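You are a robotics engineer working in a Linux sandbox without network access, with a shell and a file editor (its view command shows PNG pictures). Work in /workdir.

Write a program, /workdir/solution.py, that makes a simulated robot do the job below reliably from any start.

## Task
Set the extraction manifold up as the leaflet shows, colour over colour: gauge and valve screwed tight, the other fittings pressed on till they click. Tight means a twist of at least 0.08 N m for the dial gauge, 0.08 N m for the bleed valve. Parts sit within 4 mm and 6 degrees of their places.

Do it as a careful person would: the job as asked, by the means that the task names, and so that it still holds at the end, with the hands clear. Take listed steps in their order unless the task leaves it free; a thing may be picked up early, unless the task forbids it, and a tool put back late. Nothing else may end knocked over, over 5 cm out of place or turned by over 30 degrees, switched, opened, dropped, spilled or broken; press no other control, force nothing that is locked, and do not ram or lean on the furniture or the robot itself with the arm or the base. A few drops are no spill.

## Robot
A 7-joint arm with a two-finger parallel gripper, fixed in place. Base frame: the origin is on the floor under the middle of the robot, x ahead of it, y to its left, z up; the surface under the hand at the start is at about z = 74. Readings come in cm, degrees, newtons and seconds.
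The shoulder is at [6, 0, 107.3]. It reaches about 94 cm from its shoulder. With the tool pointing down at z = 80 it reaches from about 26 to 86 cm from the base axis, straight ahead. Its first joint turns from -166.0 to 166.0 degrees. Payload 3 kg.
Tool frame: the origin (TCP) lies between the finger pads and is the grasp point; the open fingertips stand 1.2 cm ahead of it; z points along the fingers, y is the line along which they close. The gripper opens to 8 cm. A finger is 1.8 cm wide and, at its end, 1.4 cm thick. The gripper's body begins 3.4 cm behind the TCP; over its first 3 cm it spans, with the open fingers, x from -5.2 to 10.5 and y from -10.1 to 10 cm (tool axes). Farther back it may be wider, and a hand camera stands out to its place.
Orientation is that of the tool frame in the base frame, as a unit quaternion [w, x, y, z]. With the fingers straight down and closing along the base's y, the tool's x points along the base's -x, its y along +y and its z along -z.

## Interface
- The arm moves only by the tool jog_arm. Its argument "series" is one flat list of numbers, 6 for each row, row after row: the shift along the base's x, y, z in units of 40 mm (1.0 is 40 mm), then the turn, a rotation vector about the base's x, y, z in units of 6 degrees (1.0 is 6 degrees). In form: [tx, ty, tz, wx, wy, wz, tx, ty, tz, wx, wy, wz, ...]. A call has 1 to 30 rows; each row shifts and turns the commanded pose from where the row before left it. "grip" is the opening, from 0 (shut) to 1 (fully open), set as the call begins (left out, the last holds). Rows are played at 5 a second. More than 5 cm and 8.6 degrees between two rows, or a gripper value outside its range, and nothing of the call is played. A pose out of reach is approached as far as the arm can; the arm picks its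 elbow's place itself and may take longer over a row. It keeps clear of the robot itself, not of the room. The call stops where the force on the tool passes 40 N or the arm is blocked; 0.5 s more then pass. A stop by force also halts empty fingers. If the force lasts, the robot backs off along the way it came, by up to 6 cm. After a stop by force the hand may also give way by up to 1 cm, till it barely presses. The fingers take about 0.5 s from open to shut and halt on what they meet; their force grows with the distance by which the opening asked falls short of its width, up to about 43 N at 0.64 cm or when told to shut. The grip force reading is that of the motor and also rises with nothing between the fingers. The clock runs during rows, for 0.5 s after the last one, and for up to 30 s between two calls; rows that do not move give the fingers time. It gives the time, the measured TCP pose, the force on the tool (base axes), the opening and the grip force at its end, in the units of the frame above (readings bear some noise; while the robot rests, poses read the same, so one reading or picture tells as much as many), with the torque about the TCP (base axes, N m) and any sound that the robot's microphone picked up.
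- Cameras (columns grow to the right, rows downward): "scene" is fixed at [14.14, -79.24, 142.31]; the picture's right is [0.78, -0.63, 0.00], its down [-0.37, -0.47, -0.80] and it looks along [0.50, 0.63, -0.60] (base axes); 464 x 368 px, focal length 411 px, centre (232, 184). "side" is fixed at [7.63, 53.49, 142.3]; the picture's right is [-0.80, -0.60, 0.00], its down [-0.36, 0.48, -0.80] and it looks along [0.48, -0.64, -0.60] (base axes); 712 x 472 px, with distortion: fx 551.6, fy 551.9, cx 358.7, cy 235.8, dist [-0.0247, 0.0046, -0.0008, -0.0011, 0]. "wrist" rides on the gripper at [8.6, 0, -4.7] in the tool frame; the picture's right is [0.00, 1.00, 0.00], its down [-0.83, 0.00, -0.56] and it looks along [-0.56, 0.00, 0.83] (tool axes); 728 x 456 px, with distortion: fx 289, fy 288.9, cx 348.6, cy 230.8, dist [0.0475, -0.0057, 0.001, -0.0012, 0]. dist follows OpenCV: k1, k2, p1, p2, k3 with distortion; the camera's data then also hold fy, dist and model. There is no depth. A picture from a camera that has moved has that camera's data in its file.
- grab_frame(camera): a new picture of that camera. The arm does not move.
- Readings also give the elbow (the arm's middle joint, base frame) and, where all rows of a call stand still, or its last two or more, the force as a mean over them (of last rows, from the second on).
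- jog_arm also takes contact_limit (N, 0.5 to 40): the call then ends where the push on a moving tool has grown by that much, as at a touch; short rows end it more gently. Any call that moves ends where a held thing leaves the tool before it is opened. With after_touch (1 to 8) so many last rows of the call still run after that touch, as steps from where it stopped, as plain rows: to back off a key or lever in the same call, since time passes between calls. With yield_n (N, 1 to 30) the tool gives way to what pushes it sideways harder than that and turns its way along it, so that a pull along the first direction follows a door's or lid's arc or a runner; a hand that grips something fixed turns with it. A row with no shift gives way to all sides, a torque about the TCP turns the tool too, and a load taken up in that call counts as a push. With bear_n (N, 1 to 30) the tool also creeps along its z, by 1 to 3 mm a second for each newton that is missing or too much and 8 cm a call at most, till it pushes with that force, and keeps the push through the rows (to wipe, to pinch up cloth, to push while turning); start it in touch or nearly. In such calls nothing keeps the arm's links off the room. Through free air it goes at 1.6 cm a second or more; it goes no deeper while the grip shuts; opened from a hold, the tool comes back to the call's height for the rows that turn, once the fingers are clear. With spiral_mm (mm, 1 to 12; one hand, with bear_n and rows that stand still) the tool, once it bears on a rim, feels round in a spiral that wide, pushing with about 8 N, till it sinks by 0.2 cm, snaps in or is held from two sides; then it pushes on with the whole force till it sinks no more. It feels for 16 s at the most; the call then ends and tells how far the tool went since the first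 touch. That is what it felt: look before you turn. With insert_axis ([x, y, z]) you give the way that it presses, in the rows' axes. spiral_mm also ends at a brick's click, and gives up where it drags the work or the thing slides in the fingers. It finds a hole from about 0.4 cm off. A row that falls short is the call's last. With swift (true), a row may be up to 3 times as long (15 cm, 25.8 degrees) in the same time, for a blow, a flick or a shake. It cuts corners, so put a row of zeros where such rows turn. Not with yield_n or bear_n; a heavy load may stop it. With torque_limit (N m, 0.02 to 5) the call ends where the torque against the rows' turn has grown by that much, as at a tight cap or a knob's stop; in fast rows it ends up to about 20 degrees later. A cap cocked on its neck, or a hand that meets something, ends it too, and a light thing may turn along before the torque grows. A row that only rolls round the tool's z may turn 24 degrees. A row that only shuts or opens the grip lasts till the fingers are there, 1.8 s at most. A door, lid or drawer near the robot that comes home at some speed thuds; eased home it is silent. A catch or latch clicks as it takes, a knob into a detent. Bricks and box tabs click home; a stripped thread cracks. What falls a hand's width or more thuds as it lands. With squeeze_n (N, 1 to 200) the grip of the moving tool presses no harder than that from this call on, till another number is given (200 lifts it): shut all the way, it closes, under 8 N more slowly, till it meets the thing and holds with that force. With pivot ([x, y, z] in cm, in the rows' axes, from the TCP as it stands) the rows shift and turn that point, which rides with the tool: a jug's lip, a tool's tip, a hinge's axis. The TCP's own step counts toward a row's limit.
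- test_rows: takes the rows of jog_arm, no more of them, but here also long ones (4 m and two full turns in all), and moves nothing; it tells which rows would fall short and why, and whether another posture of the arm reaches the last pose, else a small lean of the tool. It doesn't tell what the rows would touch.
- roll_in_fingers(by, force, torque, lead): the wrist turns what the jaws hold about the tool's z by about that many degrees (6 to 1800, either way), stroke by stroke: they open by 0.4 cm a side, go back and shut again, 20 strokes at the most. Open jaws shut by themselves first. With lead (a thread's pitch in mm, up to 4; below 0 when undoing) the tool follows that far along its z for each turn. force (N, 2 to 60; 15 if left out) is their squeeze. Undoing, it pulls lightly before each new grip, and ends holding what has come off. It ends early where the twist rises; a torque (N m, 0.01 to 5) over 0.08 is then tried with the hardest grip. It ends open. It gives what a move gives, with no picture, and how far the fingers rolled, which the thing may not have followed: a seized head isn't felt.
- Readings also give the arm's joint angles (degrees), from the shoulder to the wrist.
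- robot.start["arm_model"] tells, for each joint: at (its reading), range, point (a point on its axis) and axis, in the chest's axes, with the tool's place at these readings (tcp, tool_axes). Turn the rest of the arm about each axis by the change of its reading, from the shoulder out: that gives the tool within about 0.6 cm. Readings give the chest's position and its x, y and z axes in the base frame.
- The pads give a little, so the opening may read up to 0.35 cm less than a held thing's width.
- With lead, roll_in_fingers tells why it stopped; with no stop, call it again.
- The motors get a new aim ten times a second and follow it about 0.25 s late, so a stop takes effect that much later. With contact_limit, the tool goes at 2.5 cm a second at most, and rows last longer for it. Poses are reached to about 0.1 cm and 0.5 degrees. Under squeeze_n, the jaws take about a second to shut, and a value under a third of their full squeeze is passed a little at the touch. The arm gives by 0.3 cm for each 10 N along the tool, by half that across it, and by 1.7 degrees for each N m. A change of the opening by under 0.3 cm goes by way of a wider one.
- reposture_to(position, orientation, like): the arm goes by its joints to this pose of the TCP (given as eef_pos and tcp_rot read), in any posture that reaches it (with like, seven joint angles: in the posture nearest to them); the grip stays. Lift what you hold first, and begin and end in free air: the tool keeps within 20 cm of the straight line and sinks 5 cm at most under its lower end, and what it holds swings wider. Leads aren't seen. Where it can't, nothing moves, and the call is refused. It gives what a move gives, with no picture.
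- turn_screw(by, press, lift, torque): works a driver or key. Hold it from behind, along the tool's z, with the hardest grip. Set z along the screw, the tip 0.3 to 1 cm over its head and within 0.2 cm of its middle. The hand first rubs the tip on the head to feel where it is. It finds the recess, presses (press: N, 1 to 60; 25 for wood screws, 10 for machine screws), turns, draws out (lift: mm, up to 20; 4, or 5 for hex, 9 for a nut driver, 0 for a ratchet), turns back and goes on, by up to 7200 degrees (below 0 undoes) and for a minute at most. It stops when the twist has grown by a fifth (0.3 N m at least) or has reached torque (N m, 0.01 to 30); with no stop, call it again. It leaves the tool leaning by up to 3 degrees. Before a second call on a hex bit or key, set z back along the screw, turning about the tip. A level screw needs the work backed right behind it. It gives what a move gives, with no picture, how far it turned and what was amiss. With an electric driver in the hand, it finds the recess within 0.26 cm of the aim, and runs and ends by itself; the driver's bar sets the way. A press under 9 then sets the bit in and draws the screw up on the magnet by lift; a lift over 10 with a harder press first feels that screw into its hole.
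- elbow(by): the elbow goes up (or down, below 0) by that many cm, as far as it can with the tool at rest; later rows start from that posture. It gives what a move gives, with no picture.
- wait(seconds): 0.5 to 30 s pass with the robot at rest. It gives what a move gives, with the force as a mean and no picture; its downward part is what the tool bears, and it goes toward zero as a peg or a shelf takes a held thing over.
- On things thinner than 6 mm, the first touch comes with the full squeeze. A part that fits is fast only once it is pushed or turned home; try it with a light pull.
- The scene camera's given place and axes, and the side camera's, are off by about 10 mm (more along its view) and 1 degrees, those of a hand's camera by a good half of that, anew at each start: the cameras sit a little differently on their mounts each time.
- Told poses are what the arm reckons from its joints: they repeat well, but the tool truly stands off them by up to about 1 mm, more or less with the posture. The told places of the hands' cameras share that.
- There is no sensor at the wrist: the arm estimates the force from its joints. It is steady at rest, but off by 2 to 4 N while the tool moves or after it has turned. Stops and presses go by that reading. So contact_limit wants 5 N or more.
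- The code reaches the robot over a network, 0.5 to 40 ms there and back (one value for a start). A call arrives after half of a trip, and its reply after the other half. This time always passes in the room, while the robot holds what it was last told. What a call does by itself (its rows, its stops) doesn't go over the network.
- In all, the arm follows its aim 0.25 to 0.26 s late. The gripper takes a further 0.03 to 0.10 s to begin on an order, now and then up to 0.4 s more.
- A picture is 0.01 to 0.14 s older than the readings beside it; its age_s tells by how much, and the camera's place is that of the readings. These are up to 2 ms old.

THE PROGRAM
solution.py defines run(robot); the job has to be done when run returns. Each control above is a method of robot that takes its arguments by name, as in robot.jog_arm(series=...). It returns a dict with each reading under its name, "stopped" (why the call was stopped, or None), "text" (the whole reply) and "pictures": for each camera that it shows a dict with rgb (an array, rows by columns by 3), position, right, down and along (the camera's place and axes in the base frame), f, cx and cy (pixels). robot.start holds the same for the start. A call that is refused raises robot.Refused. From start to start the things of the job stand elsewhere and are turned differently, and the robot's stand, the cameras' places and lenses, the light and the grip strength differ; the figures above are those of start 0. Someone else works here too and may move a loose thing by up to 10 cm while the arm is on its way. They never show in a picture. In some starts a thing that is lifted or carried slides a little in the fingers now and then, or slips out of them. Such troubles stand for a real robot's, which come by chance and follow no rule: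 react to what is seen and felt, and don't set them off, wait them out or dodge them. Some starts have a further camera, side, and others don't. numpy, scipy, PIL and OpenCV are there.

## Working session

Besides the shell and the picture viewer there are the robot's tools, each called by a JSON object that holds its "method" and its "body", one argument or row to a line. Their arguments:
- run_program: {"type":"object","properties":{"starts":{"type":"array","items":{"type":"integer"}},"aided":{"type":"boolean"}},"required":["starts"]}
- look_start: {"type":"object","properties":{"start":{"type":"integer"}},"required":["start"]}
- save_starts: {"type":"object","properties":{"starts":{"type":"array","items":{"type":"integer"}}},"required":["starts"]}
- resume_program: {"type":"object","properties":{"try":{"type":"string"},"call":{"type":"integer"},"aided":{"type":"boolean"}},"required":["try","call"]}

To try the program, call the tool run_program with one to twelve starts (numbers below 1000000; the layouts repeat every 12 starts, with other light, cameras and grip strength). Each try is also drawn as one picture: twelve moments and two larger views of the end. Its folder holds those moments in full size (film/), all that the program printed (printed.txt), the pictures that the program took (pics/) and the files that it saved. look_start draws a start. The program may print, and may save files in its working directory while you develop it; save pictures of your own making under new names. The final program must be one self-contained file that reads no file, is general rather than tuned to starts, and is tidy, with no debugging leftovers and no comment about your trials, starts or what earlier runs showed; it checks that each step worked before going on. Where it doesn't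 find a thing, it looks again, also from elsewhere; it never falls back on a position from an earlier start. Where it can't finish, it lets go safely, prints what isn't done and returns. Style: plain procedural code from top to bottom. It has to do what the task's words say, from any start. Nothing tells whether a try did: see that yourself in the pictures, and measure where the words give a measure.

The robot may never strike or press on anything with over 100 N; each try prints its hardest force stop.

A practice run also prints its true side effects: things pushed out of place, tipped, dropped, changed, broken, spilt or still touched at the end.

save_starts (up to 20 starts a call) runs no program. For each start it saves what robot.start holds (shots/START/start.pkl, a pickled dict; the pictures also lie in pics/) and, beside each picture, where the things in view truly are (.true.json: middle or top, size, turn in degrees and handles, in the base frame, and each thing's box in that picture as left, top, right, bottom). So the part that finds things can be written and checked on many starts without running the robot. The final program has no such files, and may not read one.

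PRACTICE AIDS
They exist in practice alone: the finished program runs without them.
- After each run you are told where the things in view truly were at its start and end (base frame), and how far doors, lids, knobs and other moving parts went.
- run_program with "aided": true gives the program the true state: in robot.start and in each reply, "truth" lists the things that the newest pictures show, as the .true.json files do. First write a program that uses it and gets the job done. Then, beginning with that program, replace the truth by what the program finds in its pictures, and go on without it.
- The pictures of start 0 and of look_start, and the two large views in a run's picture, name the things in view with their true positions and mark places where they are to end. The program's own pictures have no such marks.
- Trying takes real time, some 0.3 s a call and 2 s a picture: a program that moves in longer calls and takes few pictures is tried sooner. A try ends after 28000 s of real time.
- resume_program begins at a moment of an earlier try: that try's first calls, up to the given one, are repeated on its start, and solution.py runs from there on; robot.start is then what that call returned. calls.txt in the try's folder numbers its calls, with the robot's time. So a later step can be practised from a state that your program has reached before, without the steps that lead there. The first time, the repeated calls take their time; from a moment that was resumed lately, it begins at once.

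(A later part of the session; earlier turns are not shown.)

```bash
cd /workdir; cat src/h_job.py
```

```text
# ---------------------------------------------------------------- the steps of the leaflet

def add(name, solids, marks=(), base=None, slot=(0, 0, 0)):
    """marks: the paints by which a part is found if it goes astray; base, slot: where it stands at first."""
    thing = make_thing(name, solids, None, IN_SLOT if base else ON_BENCH)
    thing.marks, thing.base, thing.slot = marks, base, pose(slot)
    world.things.append(thing)
    return thing


def holds_at(point, width, yaws, leans=(0, 7, 14, 21), firm=True):
    """Grasps on an upright part that is so thick between the fingers, the plainest first.
    A grasp that is not firm serves only to take the part out of a tight spot."""
    return [Record(pose=hand_pose(point, yaw, lean), width=width, firm=firm) for lean in leans for yaw in yaws]


def make_step(part, way, holder, seat, depth, grasps, play, neck=None, ends=None, squeeze=200):
    """seat: the part's place in its holder's frame; depth: how far it goes in on the way there.
    play: by how much the fingers open wider than the part, to take it and to let it go.
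    neck: how far from its tip a small part is taken when it lies.
    ends, for a round part: the ways that the hand may be turned on the holder."""
    return Record(part=part, way=way, holder=holder, seat=pose(seat), depth=depth, grasps=grasps, play=play,
                  neck=neck, ends=ends, squeeze=squeeze, point=grasps[0].pose[:3, 3], big=part.big,
                  lever=part.name.endswith("stopcock"), home=None, misses=[], stuck=False)


def leaflet_steps():
    """Lists the things on the bench, and what is to be done with them in the leaflet's order."""
    lid, rack, gasket = add("lid", LID, ["green"]), add("rack", RACK, ["green"]), add("gasket", GASKET, ["black"])
    tank, tray, stand, leaflet = add("tank", TANK), add("tray", TRAY), add("stand", STAND), add("leaflet", LEAFLET)
    leaflet.lean = pose(rot=turn("x", -LEAFLET_LEAN))
    leaflet.slack = slack_about(leaflet.lean, (1, 1, 0.2, 1, 0.2, 4))
    any_way, outward, across, along = (0, 90, -90, 45, -45), (0, 20, -20, 40, -40), (90, -90), (0, 180)

    grasps = holds_at((0, 1.35, 8.7), 0.99, across, (0,))
    for width, yaws in (4.35, along), (0.99, across):
        grasps += holds_at((0, 1.35, 8.7), width, yaws, (0, -15, -30, -45, 25), False)
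    steps = [make_step(rack, lower, tank, (0, 0, 1.0), 10.4, grasps, (2.4, 1.4))]
    for colour, x in zip(("red", "green", "blue", "yellow"), (-6.6, -2.2, 2.2, 6.6)):
        part = add(f"{colour} tube", tube(colour), [colour], stand, (x, 2.4, 0.6))
        steps.append(make_step(part, drop_in, rack, (ROW_X[colour], ROW_Y, 0.35), 4.3,
                               holds_at((0, 0, 8.2), 1.56, outward), (1.25, 0.35), 7.9, (0,), squeeze=20))
    grasps = holds_at((2.5, -5.0, 1.8), 1.21, (90,), (0,))
    for x, y, yaws in (0, 5, across), (0, -5, across), (10.25, 0, along), (-10.25, 0, along):
        grasps += holds_at((x, y, 1.8), 1.21, yaws, (0, -25), False)
    steps.append(make_step(gasket, hook_over, tank, (0, 0, 10.8), 0.6, grasps, (2.2, 1.2)))
    grasps = holds_at((-0.25, 0.95, 5.35), 0.99, across, (0,))
    grasps += holds_at((-1.1, 1.0, 5.35), 3.15, along, (0, -15, -30, 15), False)
    steps.append(make_step(lid, hook_in, gasket, (0, 0, -1.6), 2.65, grasps, (0.9, 0.6)))
    gauge = add("gauge", GAUGE, ["black", "white"], tray, (-7.8, 2.7, 1.2))
    steps.append(make_step(gauge, screw, lid, (-7.2, 2.8, 3.8), 0.8, holds_at((0, 0, 3.1), 4.05, any_way, (0,)),
                           (1.45, 1.45), 2.9, outward, squeeze=30))
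    valve = add("valve", VALVE, ["brass"], tray, (0, 2.7, 1.2))
    steps.append(make_step(valve, screw, lid, (3.4, 2.8, 3.8), 0.8, holds_at((0, 0, 3.5), 2.31, any_way, (0,)),
                           (1.3, 1.3), 2.9, outward, squeeze=30))
    nipple = add("nipple", NIPPLE, ["brass"], tray, (4.4, 2.7, 1.2))
    nipple.slack = (0.04, 0.04, 0.03, 0.3, 0.3, 1)
    steps.append(make_step(nipple, press, lid, (8.4, 2.8, 3.9), 0.7, holds_at((0, 0, 2.9), 1.34, any_way),
                           (1.45, 0.85), 2.6, any_way))
    for name, y, x in (("left stopper", -2.7, -8.0), ("right stopper", 2.7, 8.0)):
        steps.append(make_step(add(name, STOPPER, ["black"], tray, (8.8, y, 1.3)), press, lid, (x, ROW_Y, 3.9), 0.7,
                               holds_at((0, 0, 2.15), 1.12, any_way), (1.7, 0.8), 2.05, any_way))
    for colour, x in zip(COLOURS, (-8.8, -4.4, 0, 4.4)):
        part = add(f"{colour} stopcock", stopcock(colour), [colour], tray, (x, -2.7, 1.3))
        part.slack = (0.3, 0.3, 0.05, 1, 1, 1)
        grasps = holds_at((0, -0.57, 3.0), 2.25, across) + holds_at((0, 0, 3.6), 1.13, along, (0, 7))
        steps.append(make_step(part, press, lid, (ROW_X[colour], ROW_Y, 3.9), 0.7, grasps, (1.25, 0.43), 2.9))
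    for colour, x in zip(COLOURS, (-6.6, -2.2, 2.2, 6.6)):
        part = add(f"{colour} cartridge", cartridge(colour), [colour], stand, (x, -2.4, 0.6))
        steps.append(make_step(part, press, lid, (ROW_X[colour], ROW_Y, 7.2), 0.7, holds_at((0, 0, 5.6), 1.45, outward),
                               (1.85, 1.55), 5.2, across))
    return steps


# ---------------------------------------------------------------- choosing a grasp

ALL_ROUND = sorted(range(-165, 181, 15), key=abs)
LEANS = (-40, -35, -25, -15, 0, 15, 22)


def upright(thing, point):
    """The thing's pose, set upright about one of its points."""
    return flat_pose(*apply(thing.pose, point), yaw_of(thing.pose)) @ pose(np.negative(point))


def stands(step):
    return step.big or tilt_of(step.part.pose) < 30


def rest_of(step):
    """The part's pose where it rests. A slight tilt is the picture's own error."""
    slight = tilt_of(step.part.pose) < (4 if step.part.astray else 8)
    return upright(step.part, step.point) if slight else step.part.pose


def seat_of(step, spin=0):
    return spun(upright(step.holder, step.seat[:3, 3]) @ step.seat, spin)


def slant(grasp):
    """The angle between the fingers and the part's axis."""
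    return 180 - tilt_of(grasp)


def slanted(grasp):
    return slant(grasp) > 27


def askew(step, grasp):
    """Tells whether the part must be taken anew before it is made fast: a screw is turned about the fingers'
    axis, and a lever points the right way only if the fingers have squared it."""
    if step.lever:
        return slanted(grasp) or min(abs(grasp[:2, 1])) > 0.1
    return step.way is screw and slant(grasp) > 3


def shortfall(step, grasp):
    """How far above its seat a tube is let go: the hand has no room to go deeper."""
    return 0 if step.way is not drop_in else 2.2 if slanted(grasp) else 0.45


def best_spin(step, grasp, width):
    """The turn of the part in its seat that leaves the hand enough room, or else the most, and that room."""
    yaw = np.degrees(np.arctan2(-grasp[1, 1], -grasp[0, 1]))
    ends = ALL_ROUND if slanted(grasp) and not step.big else step.ends
    spins = [end - yaw for end in ends] if ends else [0]
    tools = [raised(seat_of(step, spin) @ grasp, shortfall(step, grasp)) for spin in spins]
    rooms = [min(0.3, room_at(tool, width + step.play[1], step.part)) for tool in tools]
    best = int(np.argmax(rooms - 0.1 * np.linspace(0, 1, len(rooms))))
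    return spins[best], rooms[best]


def reaching_down(step, point, yaw, lean):
    """A tool pose at a point of a fallen part, whose fingers close level: across the part at yaw 0."""
    along = step.part.pose[:3, 0 if tilt_of(step.part.pose) > 160 else 2]
    rot = turn("z", np.degrees(np.arctan2(along[1], along[0])) + yaw) @ turn("y", -lean) @ DOWN
    return pose(apply(step.part.pose, point), rot)


def level_grasp(step, tool, width, firm):
    """The grasp at this tool pose, raised till the fingertips are clear of what the part lies on."""
    tips = apply(tool, finger_points(width + step.play[0]))
    spare = max(tool[2, 3], apply(step.part.pose, (0, 0, step.neck / 2))[2]) - 0.3 - tips[:, 2].min()
    lift = 0
    for _ in range(3):
        lift = min(spare, lift + max(0, 0.11 - clearance(tips + (0, 0, lift), step.part)))
    return Record(pose=inverse(step.part.pose) @ raised(tool, lift), width=width, firm=firm)


def neck_grasps(step):
    """Grasps across a fallen part's neck. Those that point most nearly along the part come first."""
    yaws = range(0, 360, 30 if tilt_of(step.part.pose) > 160 and not step.lever else 180)
    tools = [reaching_down(step, (*step.point[:2], step.neck), yaw, lean) for yaw in yaws for lean in LEANS]
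    return sorted((level_grasp(step, tool, step.grasps[0].width, True) for tool in tools),
                  key=lambda grasp: slant(grasp.pose))


def makeshift_grasps(step):
    """Grasps anywhere on a fallen part and at any angle, good enough to lift it out of a tight spot."""
    skin, grasps = skin_of(step.part), []
    for yaw, lean, share, aside in product(sorted(range(0, 360, 20), key=lambda yaw: -abs(np.cos(np.radians(yaw)))),
                                           (0, -30, 20), (0.6, 0.95, 0.3), (0, 0.55, -0.55)):
        tool = reaching_down(step, (0, 0, share * skin[:, 2].max()), yaw, lean) @ pose((aside, 0, 0))
        points = apply(inverse(tool) @ step.part.pose, skin)
        between = points[(abs(points[:, 0]) < 1.0) & (points[:, 2] < 1.2), 1]
        if len(between) and 0.9 < np.ptp(between) < 8 - step.play[0]:
            tool = tool @ pose((0, (between.min() + between.max()) / 2, 0))
            grasps.append(level_grasp(step, tool, np.ptp(between), False))
    return grasps


def merit_of(step, grasp):
    """The room that the grasp leaves where the part rests. A grasp that has missed before counts less."""
    tool = rest_of(step) @ grasp.pose
    room = room_at(tool, grasp.width + step.play[0], step.part)
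    misses = sum(close(tool, miss, 0.6, 4) for miss in step.misses)
    return (min(0.3, room) if stands(step) else 3 * min(0.08, room)) - 0.5 * misses


def merit_at_end(step, grasp):
    """The room that the grasp leaves where it takes the part. A grasp that calls for a second one counts less."""
    if not grasp.firm:
        return min(0.3, room_at(step.home @ grasp.pose, grasp.width + step.play[1], step.part)) - 0.5
    return max(-0.5, best_spin(step, grasp.pose, grasp.width)[1] if slant(grasp.pose) < 78 else -1)


def best_grasp(step):
    """The plainest grasp that leaves enough room at both ends of the way, or else the one that leaves most."""
    best, most, roomiest = None, -np.inf, -np.inf
    for rank, grasp in enumerate(step.grasps if stands(step) else neck_grasps(step)):
        merit = merit_of(step, grasp)
        if merit - 0.015 * rank + 0.3 > most:
            total = merit - 0.015 * rank + merit_at_end(step, grasp)
            if total > most:
                best, most, roomiest = grasp, total, merit
    if stands(step) or roomiest > 0:
        return best
    return max([best] + makeshift_grasps(step), key=lambda grasp: merit_of(step, grasp))


# ---------------------------------------------------------------- picking a part up

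HOVER = 4.5


def still_there(step, view):
    """Finds the part anew. Tells whether it is still where it was."""
    part, before = step.part, step.part.pose
    if step.big and not part.astray:
        return stays(part, view)
    if part.base:
        sort_by_colour(part.base, view, part.base.pose)
        if not seen(part.base, view):
            spotted(part.base, view)
    if seen(part, view, None if part.base else ASTRAY, FAINT if part.base else 0.3):
        if step.lever and stands(step):
            twist = difference(part.pose, lever_pose(part, view, ALL_ROUND))[5]
            part.pose = spun(part.pose, twist * (abs(twist) > 8))
        return close(before, part.pose, 0.8, 8)
    if not part.base or stays(part.base, view):
        find_stray(part)
    return False


def short_of(step, grasp, distance):
    """The tool pose so far short of the grasp: along the part's axis, or above it if it lies."""
    rest = rest_of(step)
    return pose(distance * rest[:3, 2] if stands(step) else (0, 0, distance)) @ rest @ grasp.pose


def hover_over(step):
    """Brings the open fingers just above the part, and returns the grasp to take it with."""
    part = step.part
    for _ in range(5):
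        grasp = best_grasp(step)
        grip = (grasp.width + step.play[0]) / 8
        if ((part.astray or still_there(step, look_down_from(rest_of(step) @ grasp.pose, grip=grip)))
                and still_there(step, look_from(short_of(step, grasp, HOVER), grip=grip))):
            return grasp if stands(step) else best_grasp(step)
    raise Trouble(f"the {part.name} does not stay in one place")


def pick(step, grasp):
    part, target, clear = step.part, rest_of(step) @ grasp.pose, short_of(step, grasp, 3)
    step.misses.append(target)
    travel(short_of(step, grasp, HOVER - 1))
    touched = move(target, pace=1, contact_limit=10)
    if touched and arm.pose[2, 3] > target[2, 3] + 0.2 or not close(arm.pose, target, 0.35, 2):
        raise Trouble(f"the fingers did not get round the {part.name}")
    lag = step_pose(difference(target, arm.pose) * (1, 0, 1, 0, 1, 0))
    set_fingers(0, step.squeeze)
    width = arm.opening
    if not (grasp.width - 0.25 if grasp.firm else 0.5) < width < grasp.width + 0.25:
        set_fingers(grasp.width + step.play[0])
        if not step.big and width < 0.5:
            find_stray(part)
        raise Trouble(f"the fingers closed to {width} cm, which is not the {part.name}")
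    step.misses.pop()
    arm.held, arm.width, arm.hold, arm.source = part, width, inverse(grasp.pose @ lag), (part.base, part.pose)
    arm.firm, part.base, part.astray = grasp.firm, None, part.astray and slanted(grasp.pose)
    move(clear, pace=1.5)
    check_hold(step, look())


def check_hold(step, view):
    """Measures how the part sits in the fingers: it may have slid, swivelled or twisted between them.
    On a small part, slight changes are the picture's own error."""
    part, tool = arm.held, tool_of(view)
    if step.lever and not slanted(inverse(arm.hold)):
        turned = lever_pose(part, view, ALL_ROUND[:7], (0, 0.4, 0.8, 1.2))
        if abs(difference(part.pose, turned)[5]) > 8:
            part.pose, arm.hold, arm.width = turned, inverse(tool) @ turned, arm.opening
    square = pose(rot=turn("y", np.degrees(np.arctan2(-arm.hold[0, 2], -arm.hold[2, 2]))))
    hold = inverse(square) @ arm.hold
    slack = slack_about(hold, (0.3, 0.05, 0.2, 0.5, 4, 3) if step.big else (0.06, 0.1, 0.4, 0.05, 2, 1))
    where, support = fitted(part, view, part.pose, slack)
    if support < 0.55:
        for slide in 0.5, 1.0, -0.5:
            other, better = fitted(part, view, part.pose @ pose((0, 0, -slide)), slack)
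            if better > max(support + 0.2, 0.6):
                where, support = other, better
    if support > BORNE_OUT:
        change = difference(np.eye(4), inverse(tool @ square) @ where @ inverse(hold))
        if not step.big:
            change[abs(change) < (0.2, np.inf, 0.17, np.inf, 3, np.inf)] = 0
        arm.hold = square @ step_pose(change) @ hold
        part.pose = tool @ arm.hold


# ---------------------------------------------------------------- bringing it to its place

def landmark_of(step):
    """What shows best where the seat is. The tank is of glass, but the rack fits closely in it."""
    return next((rider for rider in riders(step.holder) if rider.name == "rack"), step.holder)


def bring(step):
    """Holds the part just above its seat, and returns the seat as a close picture shows it.
    A big part hides its seat, which was looked at before it was picked up."""
    arrived = np.linalg.norm(arm.held.pose[:2, 3] - seat_of(step)[:2, 3]) < 1
    if not arrived:
        move(raised(arm.aim, 5), pace=2.5)
    for _ in range(4):
        aslant, spin = slanted(inverse(arm.hold)), best_spin(step, inverse(arm.hold), arm.width)[0]
        above = aloft(seat_of(step) @ hand_pose(step.point) if aslant else seat_of(step, spin) @ inverse(arm.hold))
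        if not (arrived or step.big or stays(landmark_of(step), look_from(above))):
            continue
        view = look_from(raised(seat_of(step, spin) @ inverse(arm.hold), step.depth + 1.2))
        check_hold(step, view)
        if step.big or aslant or stays(landmark_of(step), view):
            return seat_of(step, spin)
        arrived = False
    raise Trouble(f"the {step.holder.name} does not stay in one place")


def sink(step, seat, force, beyond):
    """Lowers the part toward its seat till it meets something. Returns how far above the seat it is then."""
    target = seat @ inverse(arm.hold)
    if not close(arm.aim, raised(target, step.depth + 0.4), 0.06, 0.5):
        travel(raised(target, step.depth + 0.4))
    move(raised(target, -beyond), pace=0.4 if step.depth > 2 else 0.2, contact_limit=force)
    return arm.held.pose[2, 3] - seat[2, 3]


def feel_in(step, seat, force, beyond):
    """Lowers the part into the opening. Where it meets the rim, it tries beside that point, chiefly in the
    direction in which a part can slide between the fingers."""
    axes = turn("z", yaw_of(seat @ inverse(arm.hold))) * (0.18 if step.big else 0.25)
    inside = 0.53 if step.way is screw else min(step.depth - 0.22, 0.75 + max(0, -beyond))
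    shifts = [(0, 0), (1, 0), (-1, 0), (0, 0.8), (0, -0.8), (2, 0), (-2, 0), *np.multiply(CORNERS, (1, 0.8))]
    seats, heights = [pose(axes @ (x, y, 0)) @ seat for x, y in shifts], []
    for guess in seats:
        heights.append(sink(step, guess, force, beyond))
        if heights[-1] < inside or "snap" in arm.told:
            return
    lowest = int(np.argmin(heights))
    if heights[lowest] > min(inside + 0.25, max(heights) - 0.15):
        raise Trouble(f"the {step.part.name} does not go into its place")
    sink(step, seats[lowest], force, beyond)


def let_go(step, base):
    part, arm.held = arm.held, None
    part.base = base
    set_fingers(arm.width + step.play[1])
    move(raised(arm.aim, HOVER), pace=1.5)


def lower(step, seat):
    feel_in(step, seat, 15, 0.25)
    let_go(step, step.holder)


def tipped(seat, corner, outward, height, tilts):
    """The tool pose that holds the part tipped down toward its front right corner."""
    tilt = pose(corner, turn("y", tilts[0]) @ turn("x", tilts[1])) @ pose(np.negative(corner))
    return seat @ pose((outward[0], -outward[1], height)) @ tilt @ inverse(arm.hold)


def hook_over(step, seat):
    """The gasket's lip has only 1 mm to spare round the tank, so it is hooked over one corner first,
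    drawn up against the two walls there, and then laid flat."""
    corner = (10.6, -5.35, 0)
    travel(tipped(seat, corner, (0.4, 0.4), 1.2, (1.5, 3)))
    for outward, height, tilts in ((0.4, 0.15, (1.5, 3)), (-0.25, 0.15, (1.5, 3)), (-0.25, 0.25, (0, 0))):
        move(tipped(seat, corner, (outward, outward), height, tilts), pace=0.2, contact_limit=12)
    middle = arm.held.pose @ pose((0.12, -0.12, 0)) @ inverse(arm.hold)
    move(middle, raised(middle, -0.4), pace=0.1, contact_limit=8)
    if arm.held.pose[2, 3] - seat[2, 3] > 0.4:
        raise Trouble("the gasket does not go over the rim")
    let_go(step, step.holder)


def hook_in(step, seat):
    """The lid's legs have as little to spare inside the tank. One leg goes in and is drawn to the end wall,
    then the second; both are drawn to the front wall, and then the other two clear the back."""
    corner = (8.9, -3.65, 0)
    travel(tipped(seat, corner, (-0.35, -0.35), 3.2, (3.5, 9)))
    for outward, tilts in (((-0.35, -0.35), (3.5, 9)), ((0.17, -0.35), (3.5, 9)), ((0.17, -0.35), (0, 9)),
                           ((0.05, 0.25), (0, 9)), ((0.05, 0.3), (0, 0))):
        move(tipped(seat, corner, outward, 1.7, tilts), pace=0.2, contact_limit=14)
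    move(tipped(seat, corner, (0, 0.1), 1.0, (0, 0)), pace=0.2, contact_limit=14)
    move(tipped(seat, corner, (0, 0.1), -0.25, (0, 0)), pace=0.3, contact_limit=15)
    if arm.held.pose[2, 3] - seat[2, 3] > 0.4:
        raise Trouble("the lid does not go into the tank")
    let_go(step, step.holder)


def drop_in(step, seat):
    feel_in(step, seat, 13, -shortfall(step, inverse(arm.hold)))
    let_go(step, step.holder)


def press(step, seat):
    feel_in(step, seat, 14, 0.5)
    if "snap" not in arm.told:
        move(raised(arm.pose, -1.0), pace=0.15, contact_limit=25)
    if "snap" not in arm.told:
        raise Trouble(f"the {step.part.name} did not click")
    move(raised(arm.pose, 0.03))
    let_go(step, step.holder)


def screw(step, seat):
    feel_in(step, seat, 8, 0.0)
    part, arm.held = arm.held, None
    part.base, part.pose = step.holder, seat
    for _ in range(4):
        if "rose to the torque" not in arm.told and arm.opening > 1:
            note(arm.robot.roll_in_fingers(by=1800, force=15, torque=0.12, lead=1.0))
    arm.aim = arm.pose
    move(raised(arm.aim, HOVER), pace=1.5)
    if "rose to the torque" not in arm.told:
        step.stuck = in_place(step, seat)
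        raise Trouble(f"the {part.name} does not get tight")


# ---------------------------------------------------------------- taking a part anew

def set_in(step, seat):
    """Stands the part loosely in its place, from where it can be taken with a better grasp."""
    feel_in(step, seat, 7, -0.38 if step.lever else 0)
    let_go(step, None)
    step.part.pose, step.part.astray = raised(seat_of(step) if step.ends else seat, 0.2), True


def set_down(step, tool, base=None):
    travel(raised(tool, 3))
    move(tool, pace=0.4, contact_limit=8)
    let_go(step, base)


def free_spot(step):
    """The tool pose that lays a small part on the freest spot of the bench, as flat as the hand allows and with
    its top away from the robot."""
    spots = block((44, 64), (-40, 24), (world.level + 2,) * 2, 4)
    spot = max(spots, key=lambda p: min(17, gap(p[None], others(step.part))) - np.hypot(p[0] - 50, p[1] + 8) / 30)
    choices = []
    for yaw in range(0, 360, 30):
        for lean in range(-45, 46, 5):
            tool = pose(spot, turn("z", yaw) @ turn("y", -lean) @ DOWN)
            where = tool @ arm.hold
            ends = [apply(where, (x, y, z))[2] - radius * np.sin(np.radians(tilt_of(where)))
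                    for _, x, y, z0, z1, radius, *_ in step.part.solids for z in (z0, z1)]
            touch = world.level - min(ends)
            hand = np.r_[apply(tool, HAND)[:, 2] - 0.85, apply(tool, finger_points(arm.width))[:, 2] - 0.1]
            lift = max(touch, world.level - hand.min())
            cost = abs(tilt_of(where) - 90) / 15 + lift - touch + abs(np.arctan2(where[1, 2], where[0, 2])) / 2
            choices.append((cost, raised(tool, lift)))
    tools = (tool for _, tool in sorted(choices, key=lambda choice: choice[0]))
    tool = next((tool for tool in tools if room_at(tool, arm.width + step.play[1], step.part) > 0), None)
    if tool is None:
        raise Trouble(f"there is no room to lay the {step.part.name} down")
    return tool


def lay_down(step):
    set_down(step, step.home @ inverse(arm.hold) if step.big else free_spot(step))
    find_stray(step.part)


# ---------------------------------------------------------------- the whole job

def in_place(step, seat):
    """Tells whether a picture shows the part in its seat."""
    part = step.part
    part.pose, part.astray = seat, False
    from_afar = step.big or slanted(inverse(arm.hold))
    view = look_from(raised(seat_of(step) @ hand_pose(step.point), 10)) if from_afar else look()
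    slack = (0.3, 0.3, 0.3, 2, 2, 2) if step.big else (0.05, 0.05, 0.4, 1, 1, 3)
    shown = seen(part, view, slack, BORNE_OUT if step.big else FAINT)
    return (shown or step.way is drop_in and colour_share(part, view, seat) > 0.6) and close(seat, part.pose, 0.45, 5)


def sight_seat(step):
    """Looks at a big part's seat while the hand is still empty."""
    for _ in range(4):
        above = flat_pose(*step.holder.pose[:2, 3], world.level, yaw_of(step.holder.pose)) @ hand_pose((0, -5, 25), 90)
        if stays(landmark_of(step), look_down_from(above, grip=1)):
            return
    raise Trouble(f"the {step.holder.name} does not stay in one place")


def attempt(step):
    """Takes the part to its place, or to where it can be grasped better. Tells whether the step is done."""
    if arm.held is None:
        if step.part.near is not None:
            find_stray(step.part)
        if step.big and np.linalg.norm(step.part.pose[:2, 3] - step.holder.pose[:2, 3]) > 18:
            sight_seat(step)
        grasp, seat, where = hover_over(step), seat_of(step), step.part.pose
        if step.big and close(seat, where, 0.25, 1.2):
            return True
        if step.way is drop_in and close(spun(seat, yaw_of(inverse(seat) @ where)), where, 0.4, 5):
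            return True
        pick(step, grasp)
    grasp = inverse(arm.hold)
    if not arm.firm or slant(grasp) > 78 or slant(grasp) > 60 and best_spin(step, grasp, arm.width)[1] < 0:
        lay_down(step)
        return False
    seat = bring(step)
    if step.lever:  # it cannot be turned any more once it has clicked
        check_hold(step, look_from(raised(seat, step.depth + 0.4) @ inverse(arm.hold)))
    if askew(step, inverse(arm.hold)):
        set_in(step, seat)
        return False
    step.way(step, seat)
    if not in_place(step, seat):
        raise Trouble(f"the {step.part.name} is not seen in its place")
    return True


def mount(step):
    part, failures, step.home = step.part, 0, step.part.pose
    for _ in range(12):
        arm.told, done = "", False
        try:
            done = attempt(step)
        except Trouble as trouble:
            print(f"Trouble: {trouble}.")
            failures = failures + 1 if arm.held else 0
            if failures >= (2 if step.big else 3):  # it may not sit in the fingers as it seems to
                failures, arm.firm = 0, False
        if not done and ("snap" in arm.told or "rose to the torque" in arm.told):  # pulling would lift the lid
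            if arm.held:
                let_go(step, step.holder)
            part.pose, done = seat_of(step), True
        if done:
            part.base, part.astray = step.holder, False
            return
        if step.stuck:
            break
        if part.base is step.holder:
            part.base, part.astray = None, True
    raise Trouble(f"the {part.name} could not be put in its place")


def withdraw(step):
    """Puts back what the hand still holds, and takes the hand clear of everything."""
    try:
        if arm.held:
            set_down(step, arm.source[1] @ inverse(arm.hold), arm.source[0])
        move(within_reach(raised(arm.aim, max(0, aloft(arm.aim)[2, 3] - arm.aim[2, 3]))))
    except Trouble as trouble:
        print(f"The hand may not be clear: {trouble}.")


def run(robot):
    arm.robot = robot
    note(robot.start)
    arm.aim = arm.pose
    steps, done = leaflet_steps(), 0
    try:
        survey(world.things[0])
        for step in steps:
            mount(step)
            done += 1
    except (Trouble, robot.Refused) as trouble:
        print(f"Stopped: {trouble}. Not done: {', '.join(step.part.name for step in steps[done:])}.")
    withdraw(steps[min(done, len(steps) - 1)])
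```

```bash
cd /workdir; cat src/f_arm.py src/g_look.py
```

```text
# ---------------------------------------------------------------- moving the arm

SHOULDER = np.array([6.0, 0.0, 107.3])
REST = [[0.0] * 6]
arm = Record(robot=None, pose=None, aim=None, opening=8.0, told="",
             held=None, hold=None, width=0.0, firm=True, source=None)
world = Record(things=[], level=74.0)


class Trouble(Exception):
    """A step did not go as it should."""


def note(reply):
    w, x, y, z = reply["tcp_rot"]
    arm.pose = pose(reply["eef_pos"], Rotation.from_quat([x, y, z, w]).as_matrix())
    arm.opening = reply["grip_width"]
    arm.told += reply.get("text", "")
    if arm.held:
        arm.held.pose = arm.pose @ arm.hold
    return reply


def rows_between(a, b, pace):
    shift = b[:3, 3] - a[:3, 3]
    twist = Rotation.from_matrix(b[:3, :3] @ a[:3, :3].T).as_rotvec(degrees=True)
    n = int(max(1, np.ceil(np.linalg.norm(shift) / pace), np.ceil(np.linalg.norm(twist) / 7)))
    return [[*shift / 4 / n, *twist / 6 / n]] * n


def move(*targets, pace=4.0, **options):
    """Moves the tool through the poses, pace cm a row. Tells whether a contact limit ended the move."""
    rows = sum((rows_between(a, b, pace) + REST for a, b in zip((arm.aim,) + targets, targets)), [])
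    stopped = None
    while rows and not stopped:
        stopped = note(arm.robot.jog_arm(series=np.ravel(rows[:30]).tolist(), **options))["stopped"]
        rows = rows[30:]
    lag = difference(targets[-1], arm.pose)
    if stopped or np.linalg.norm(lag[:3]) > 1:
        arm.aim = arm.pose
    else:
        arm.aim = targets[-1] @ step_pose(lag * (0 if "contact_limit" in options else 0.3))
    if arm.held and arm.opening < 0.5:  # the search for it begins below the hand and where it came from
        part, arm.held = arm.held, None
        part.near, (part.base, part.pose) = np.r_[part.pose[:2, 3], world.level], arm.source
        raise Trouble(f"the {part.name} slipped out of the fingers")
    if stopped and "contact_limit" not in options:
        raise Trouble(f"the arm was {stopped}")
    return bool(stopped)


def set_fingers(opening, squeeze=200):
    note(arm.robot.jog_arm(series=REST[0] * 2, grip=opening / 8, squeeze_n=squeeze))


def hand_pose(point, yaw=0, lean=0):
    """A tool pose in a thing's frame. At yaw 0 the camera is at the thing's front and the fingers close
    along its length; lean lowers the camera's side."""
    return pose(point, turn("z", 90 + yaw) @ turn("y", -lean) @ DOWN)


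def heading(tool):
    """The hand's turn about the vertical; 0 with its camera toward the robot."""
    turned = np.arctan2(-tool[0, 1], tool[1, 1]) - np.arctan2(tool[1, 3], tool[0, 3])
    return wrap(np.degrees(turned) - 45) + 45


def wrist_of(tool):
    """The point where the axes of the wrist meet."""
    inward = np.cross((-tool[1, 3], tool[0, 3], 0), tool[:3, 2])
    return tool[:3, 3] - 20.7 * tool[:3, 2] + 8.8 * inward / np.linalg.norm(inward)


def overreach(tool):
    """By how much the wrist would be too far from the shoulder."""
    return np.linalg.norm(wrist_of(tool) - SHOULDER) - 70.8


def within_reach(tool):
    """The pose, drawn toward the robot as far as need be."""
    while overreach(tool) > 0 and np.hypot(*tool[:2, 3]) > 40:
        tool = pose(np.r_[-0.5 * tool[:2, 3] / np.hypot(*tool[:2, 3]), 0]) @ tool
    return tool


def block(x, y, z, step):
    axes = [np.linspace(low, high, int(np.ceil((high - low) / step)) + 1) for low, high in (x, y, z)]
    return np.stack(np.meshgrid(*axes), -1).reshape(-1, 3)


HAND = np.vstack([block((-5.2, 3.4), (-10.1, 10.1), (-11, -3.4), 1.1), block((3.4, 10.6), (-3, 3), (-11, -3.4), 1.1),
                  block((-7, 7), (-7, 7), (-27, -11), 3.5)])


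def finger_points(opening):
    half = opening / 2
    finger = np.vstack([block((-0.9, 0.9), (half, half + 1.4), (0, 1.2), 0.45),
                        block((-1, 1), (half, half + 1.7), (-1, -0.4), 0.5),
                        block((-1.1, 1.1), (half + 0.3, half + 2.6), (-3.4, -1.6), 0.6)])
    return np.vstack([finger, finger * (1, -1, 1)])


def gap(points, things):
    """The smallest distance from the points to one of the things."""
    least = 30
    for thing in things:
        p, s = apply(inverse(thing.pose), points)[:, None], thing.solids
        size = np.max(np.hypot(abs(s[:, 1]) + s[:, 5], abs(s[:, 2]) + s[:, 6]) + s[:, 4])
        p = p[np.linalg.norm(p[:, 0], axis=1) < size + least]
        if len(p):
            dx, dy = abs(p[..., 0] - s[:, 1]), abs(p[..., 1] - s[:, 2])
            side = np.where(s[:, 0] == 1, np.hypot(dx, dy) - s[:, 5], np.maximum(dx - s[:, 5], dy - s[:, 6]))
            least = min(least, np.maximum(side, np.maximum(s[:, 3] - p[..., 2], p[..., 2] - s[:, 4])).min())
    return least


def others(*left_out):
    return [thing for thing in world.things if thing.pose is not None and all(thing is not x for x in left_out)]


def clearance(points, part):
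    """The smallest distance from the points to the bench or to anything on it but the part."""
    return min(points[:, 2].min() - world.level, gap(points, others(part)))


def room_at(tool, opening, part):
    """How much room there is to spare with the tool at this pose: below 0 it is too tight or too far."""
    if not -130 < heading(tool) < 215:
        return -20
    reach = -max(overreach(tool), overreach(raised(tool, 9)))
    if reach < -0.5:
        return 3 * reach
    return min(3 * reach, clearance(apply(tool, HAND), part) - 0.8, clearance(wrist_of(tool)[None], part) - 8,
               clearance(apply(tool, finger_points(opening)), part))


def aloft(tool):
    """The pose at the height where the hand and what it holds pass over everything on the bench."""
    points = np.vstack([HAND, finger_points(8)])
    if arm.held:
        points = np.vstack([points, *corners_of(make_thing("load", arm.held.solids, arm.hold))])
    tops = [corners_of(thing)[..., 2].max() for thing in others(arm.held) if thing.name != "leaflet"]
    top = max(tops + [world.level + 11.5])
    return raised(tool, top + 2.5 - apply(tool, points)[:, 2].min())


def approach(target, **options):
    if move(target, pace=2.5, contact_limit=15, **options):
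        raise Trouble("the hand met something on its way")


def travel(target, **options):
    """Goes to the target over the top of everything."""
    height = max(aloft(arm.aim)[2, 3], aloft(target)[2, 3])
    start, end = (within_reach(raised(m, max(0, height - m[2, 3]))) for m in (arm.aim, target))
    if np.linalg.norm(start[:2, 3] - end[:2, 3]) < 1 and np.linalg.norm(difference(arm.aim, target)[3:]) < 8:
        approach(target, **options)
        return
    swing = heading(end) - heading(start)
    halfway = pose((start[:3, 3] + end[:3, 3]) / 2, turn("z", swing / 2) @ start[:3, :3])
    move(*[start] * int(start[2, 3] > arm.aim[2, 3] + 0.1), *[halfway] * int(abs(swing) > 130), end, **options)
    if np.linalg.norm(end[:3, 3] - target[:3, 3]) > 0.05:
        approach(target)


# ---------------------------------------------------------------- finding things

ON_BENCH = (1, 1, 0.1, 0.15, 0.15, 4)
IN_SLOT = (0.3, 0.3, 0.05, 2, 2, 3)
BORNE_OUT, FAINT = 0.45, 0.2
OUTLOOKS = [pose((x, y, z), DOWN) for x, y, z in
            ((46, -24, 105), (62, -24, 105), (60, 12, 105), (40, 6, 104), (34, -34, 104), (48, -6, 112))]


def look():
    picture = arm.robot.grab_frame(camera="wrist")["pictures"]["wrist"]
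    view = make_view(picture, arm.opening)
    if arm.held:
        arm.held.pose = tool_of(view) @ arm.hold
    return view


def look_from(tool, **options):
    travel(within_reach(tool), **options)
    return look()


def look_down_from(tool, **options):
    return look_from(raised(tool, max(0, aloft(tool)[2, 3] - tool[2, 3])), **options)


def riders(thing):
    """Everything that rests on or in the thing, directly or not."""
    direct = [other for other in world.things if other.base is thing]
    return direct + [rider for other in direct for rider in riders(other)]


def base_of(thing):
    return base_of(thing.base) if thing.base else thing


def put(thing, where):
    """Gives the thing a new pose; what rests on it goes along."""
    shift = where if thing.pose is None else where @ inverse(thing.pose)
    for rider in riders(thing):
        rider.pose = where @ rider.slot if rider.pose is None else shift @ rider.pose
    thing.pose = where


def contents(thing):
    """The parts that stand in a tray or stand: they say more about its place than its own grey edges."""
    return riders(thing) if thing.name in ("tray", "stand") else []


def solids_of(thing):
    if thing.name == "gasket" and thing.base is None and thing is not arm.held:
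        return np.array(LYING_GASKET)  # its lower edges are lost in its shadow
    if thing.astray and not thing.big:
        return bare(thing, None).solids
    rows = [thing.solids]
    for part in contents(thing):
        rows.append(part.solids + np.r_[0, part.slot[:3, 3], part.slot[2, 3], 0, 0, 0, 0])
        if part.name.endswith("cartridge"):  # it leans in its hole
            rows[-1][:, 8] = 0
    return np.vstack(rows)


def colour_share(part, view, where):
    """How much the picture shows the part's colour, if the part were at this pose."""
    _, x, y, z0, z1, radius, _, paint, _ = next(s for s in part.solids if PAINTS[int(s[7])] in COLOURS)
    points = block((x - radius / 2, x + radius / 2), (y - radius / 2, y + radius / 2), (z0, z1), 0.3)
    return sample(likeness(view, PAINTS[int(paint)]), pixels_of(view, apply(where, points))[None]).mean()


def sort_by_colour(thing, view, where):
    """Reads from the picture which colour stands in which slot of a tray or stand at this pose."""
    for kind in ("stopcock", "tube", "cartridge"):
        parts = [part for part in contents(thing) if part.name.endswith(kind)]
        slots = [part.slot for part in parts]
        shares = [colour_share(part, view, where @ slot) for part in parts for slot in slots]
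        shares = np.reshape(shares, (len(parts), len(parts))) + 0.1 * np.eye(len(parts))
        for i, j in zip(*linear_sum_assignment(-shares)):
            if i != j:
                parts[i].slot, parts[i].pose = slots[j], None if thing.pose is None else thing.pose @ slots[j]


def fitted(thing, view, where, slack=None, reaches=(10, 6, 4, 3, 2)):
    """The thing's pose near where, as the picture shows it, and how well the picture bears that out."""
    trial = make_thing(thing.name, solids_of(thing), where, thing.slack if slack is None else slack)
    groups = fit([trial], [view], others(thing, *contents(thing)), reaches)
    return trial.pose, support_of(groups[0]) if groups else 0


def seen(thing, view, slack=None, least=BORNE_OUT):
    """Tells whether the picture shows the thing about where it is expected, and refines its pose."""
    where, support = fitted(thing, view, thing.pose, slack)
    if support > BORNE_OUT:
        put(thing, where)
    return support > least


def candidates(thing, view):
    """The places in the picture where the thing may stand, facing the robot more or less, the likeliest first."""
    camera = camera_of(view)
    ahead = camera[:2, 3] + 22 * camera[:2, 2] / max(np.linalg.norm(camera[:2, 2]), 0.3)
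    area = np.maximum(ahead - 36, (24, -60)), np.minimum(ahead + 36, (100, 45))
    level = world.level if thing.base is None else thing.pose[2, 3]
    mask = uncovered(view, [fingers_in(view)] + others(base_of(thing), *riders(base_of(thing))))
    solids = solids_of(thing).copy()
    if contents(thing):
        solids[np.isin(solids[:, 7], [PAINTS.index(c) for c in COLOURS]), 7] = PAINTS.index("colour")
    marks = marks_of([make_thing(thing.name, solids, thing.lean)])
    found = search(view, marks, level, area, range(-165, -14, 3), mask)
    found = [where @ thing.lean for score, where in found if score > 0.2]
    return [where for where in found if sample(mask, pixels_of(view, apply(where, solids[:, 1:4]))[None]).mean() > 0.75]


def spotted(thing, view):
    """Searches the whole picture for the thing. What it rests on is taken to have moved with it."""
    fits, places = [], candidates(thing, view)
    if contents(thing):  # the rows look much the same when shifted by one slot
        places += [where @ pose((shift, 0, 0)) for where in places[:1] for shift in (-4.4, 4.4)]
    for where in places:
        sort_by_colour(thing, view, where)
        fits.append(fitted(thing, view, where))
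    if not contents(thing):  # edges alone may take a shadow for a side
        fits = [result for result in fits if result[1] > BORNE_OUT + 0.1][:1]
    where, support = max(fits, key=lambda result: result[1], default=(None, 0))
    if support > BORNE_OUT + 0.1:
        base = base_of(thing)
        sort_by_colour(thing, view, where)
        put(base, where if base is thing else where @ inverse(thing.pose) @ base.pose)
    return support > BORNE_OUT + 0.1


def views_round(point):
    """Pictures of the bench from one place after another, beginning near the point."""
    for outlook in sorted(OUTLOOKS, key=lambda m: np.linalg.norm(m[:2, 3] + (12, 0) - point[:2])):
        yield look_down_from(outlook)


def search_bench(thing):
    for view in views_round(OUTLOOKS[0][:2, 3] + (12, 0) if thing.pose is None else thing.pose[:3, 3]):
        if spotted(thing, view):
            return view
    raise Trouble(f"the {thing.name} is nowhere to be seen")


def stays(thing, view):
    """Finds a big thing anew, from elsewhere if need be. Tells whether it is still where it was."""
    before = thing.pose
    if not (seen(thing, view) or spotted(thing, view)):
        search_bench(thing)
    return close(before, thing.pose, 0.8, 4)


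def aimed_at(point, yaw, lean, distance):
    """The tool pose, in a thing's frame, from which the camera looks at this point."""
    camera = hand_pose((0, 0, 0), yaw, lean) @ TOLD_MOUNT
    return hand_pose(np.subtract(point, camera[:3, 3] + distance * camera[:3, 2]), yaw, lean)


def calibrated(lid):
    """Finds where the camera really sits on the hand, from pictures of the lid taken from several sides."""
    rig.correction, lid.slack = np.eye(4), (2, 2, 2, 2, 2, 4)
    views = [search_bench(lid)]
    start = lid.pose = flat_pose(*lid.pose[:2, 3], world.level, yaw_of(lid.pose))
    lid.slack = (2, 2, 0.5, 0.3, 0.3, 4)
    fit([lid], views, reaches=(16, 10, 6, 3), calibrate=True)
    for yaw, lean, distance in ((0, 0, 26), (-55, 12, 23), (0, 22, 25), (55, -5, 21), (100, -20, 21), (90, 15, 23)):
        view = look_from(start @ aimed_at((0, -1, 3.8), yaw, lean, distance))
        where, support = fitted(lid, view, lid.pose, (1, 1, 1, 1, 1, 2), (16, 10, 6, 3, 2))
        if support < BORNE_OUT:
            return False
        view.offset = inverse(camera_of(view)) @ lid.pose @ inverse(where) @ camera_of(view)
        views.append(view)
        fit([lid], views, reaches=(3, 2), calibrate=True)
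    if any(np.linalg.norm(view.offset[:3, 3]) > 0.15 for view in views):
        return False
    lid.slack, world.level = ON_BENCH, lid.pose[2, 3]
    return True


def survey(lid):
    """Calibrates the camera and finds everything that stands on the bench."""
    if not any(calibrated(lid) for _ in range(3)):
        raise Trouble("the camera could not be calibrated")
    for outlook in OUTLOOKS[1:4] + OUTLOOKS:
        missing = [thing for thing in world.things if thing.pose is None and thing.base is None]
        if not missing:
            return
        view = look_from(outlook)
        for thing in missing:
            spotted(thing, view)
    missing = [thing.name for thing in world.things if thing.pose is None and thing.base is None]
    if missing:
        raise Trouble(f"not found: {', '.join(missing)}")
```

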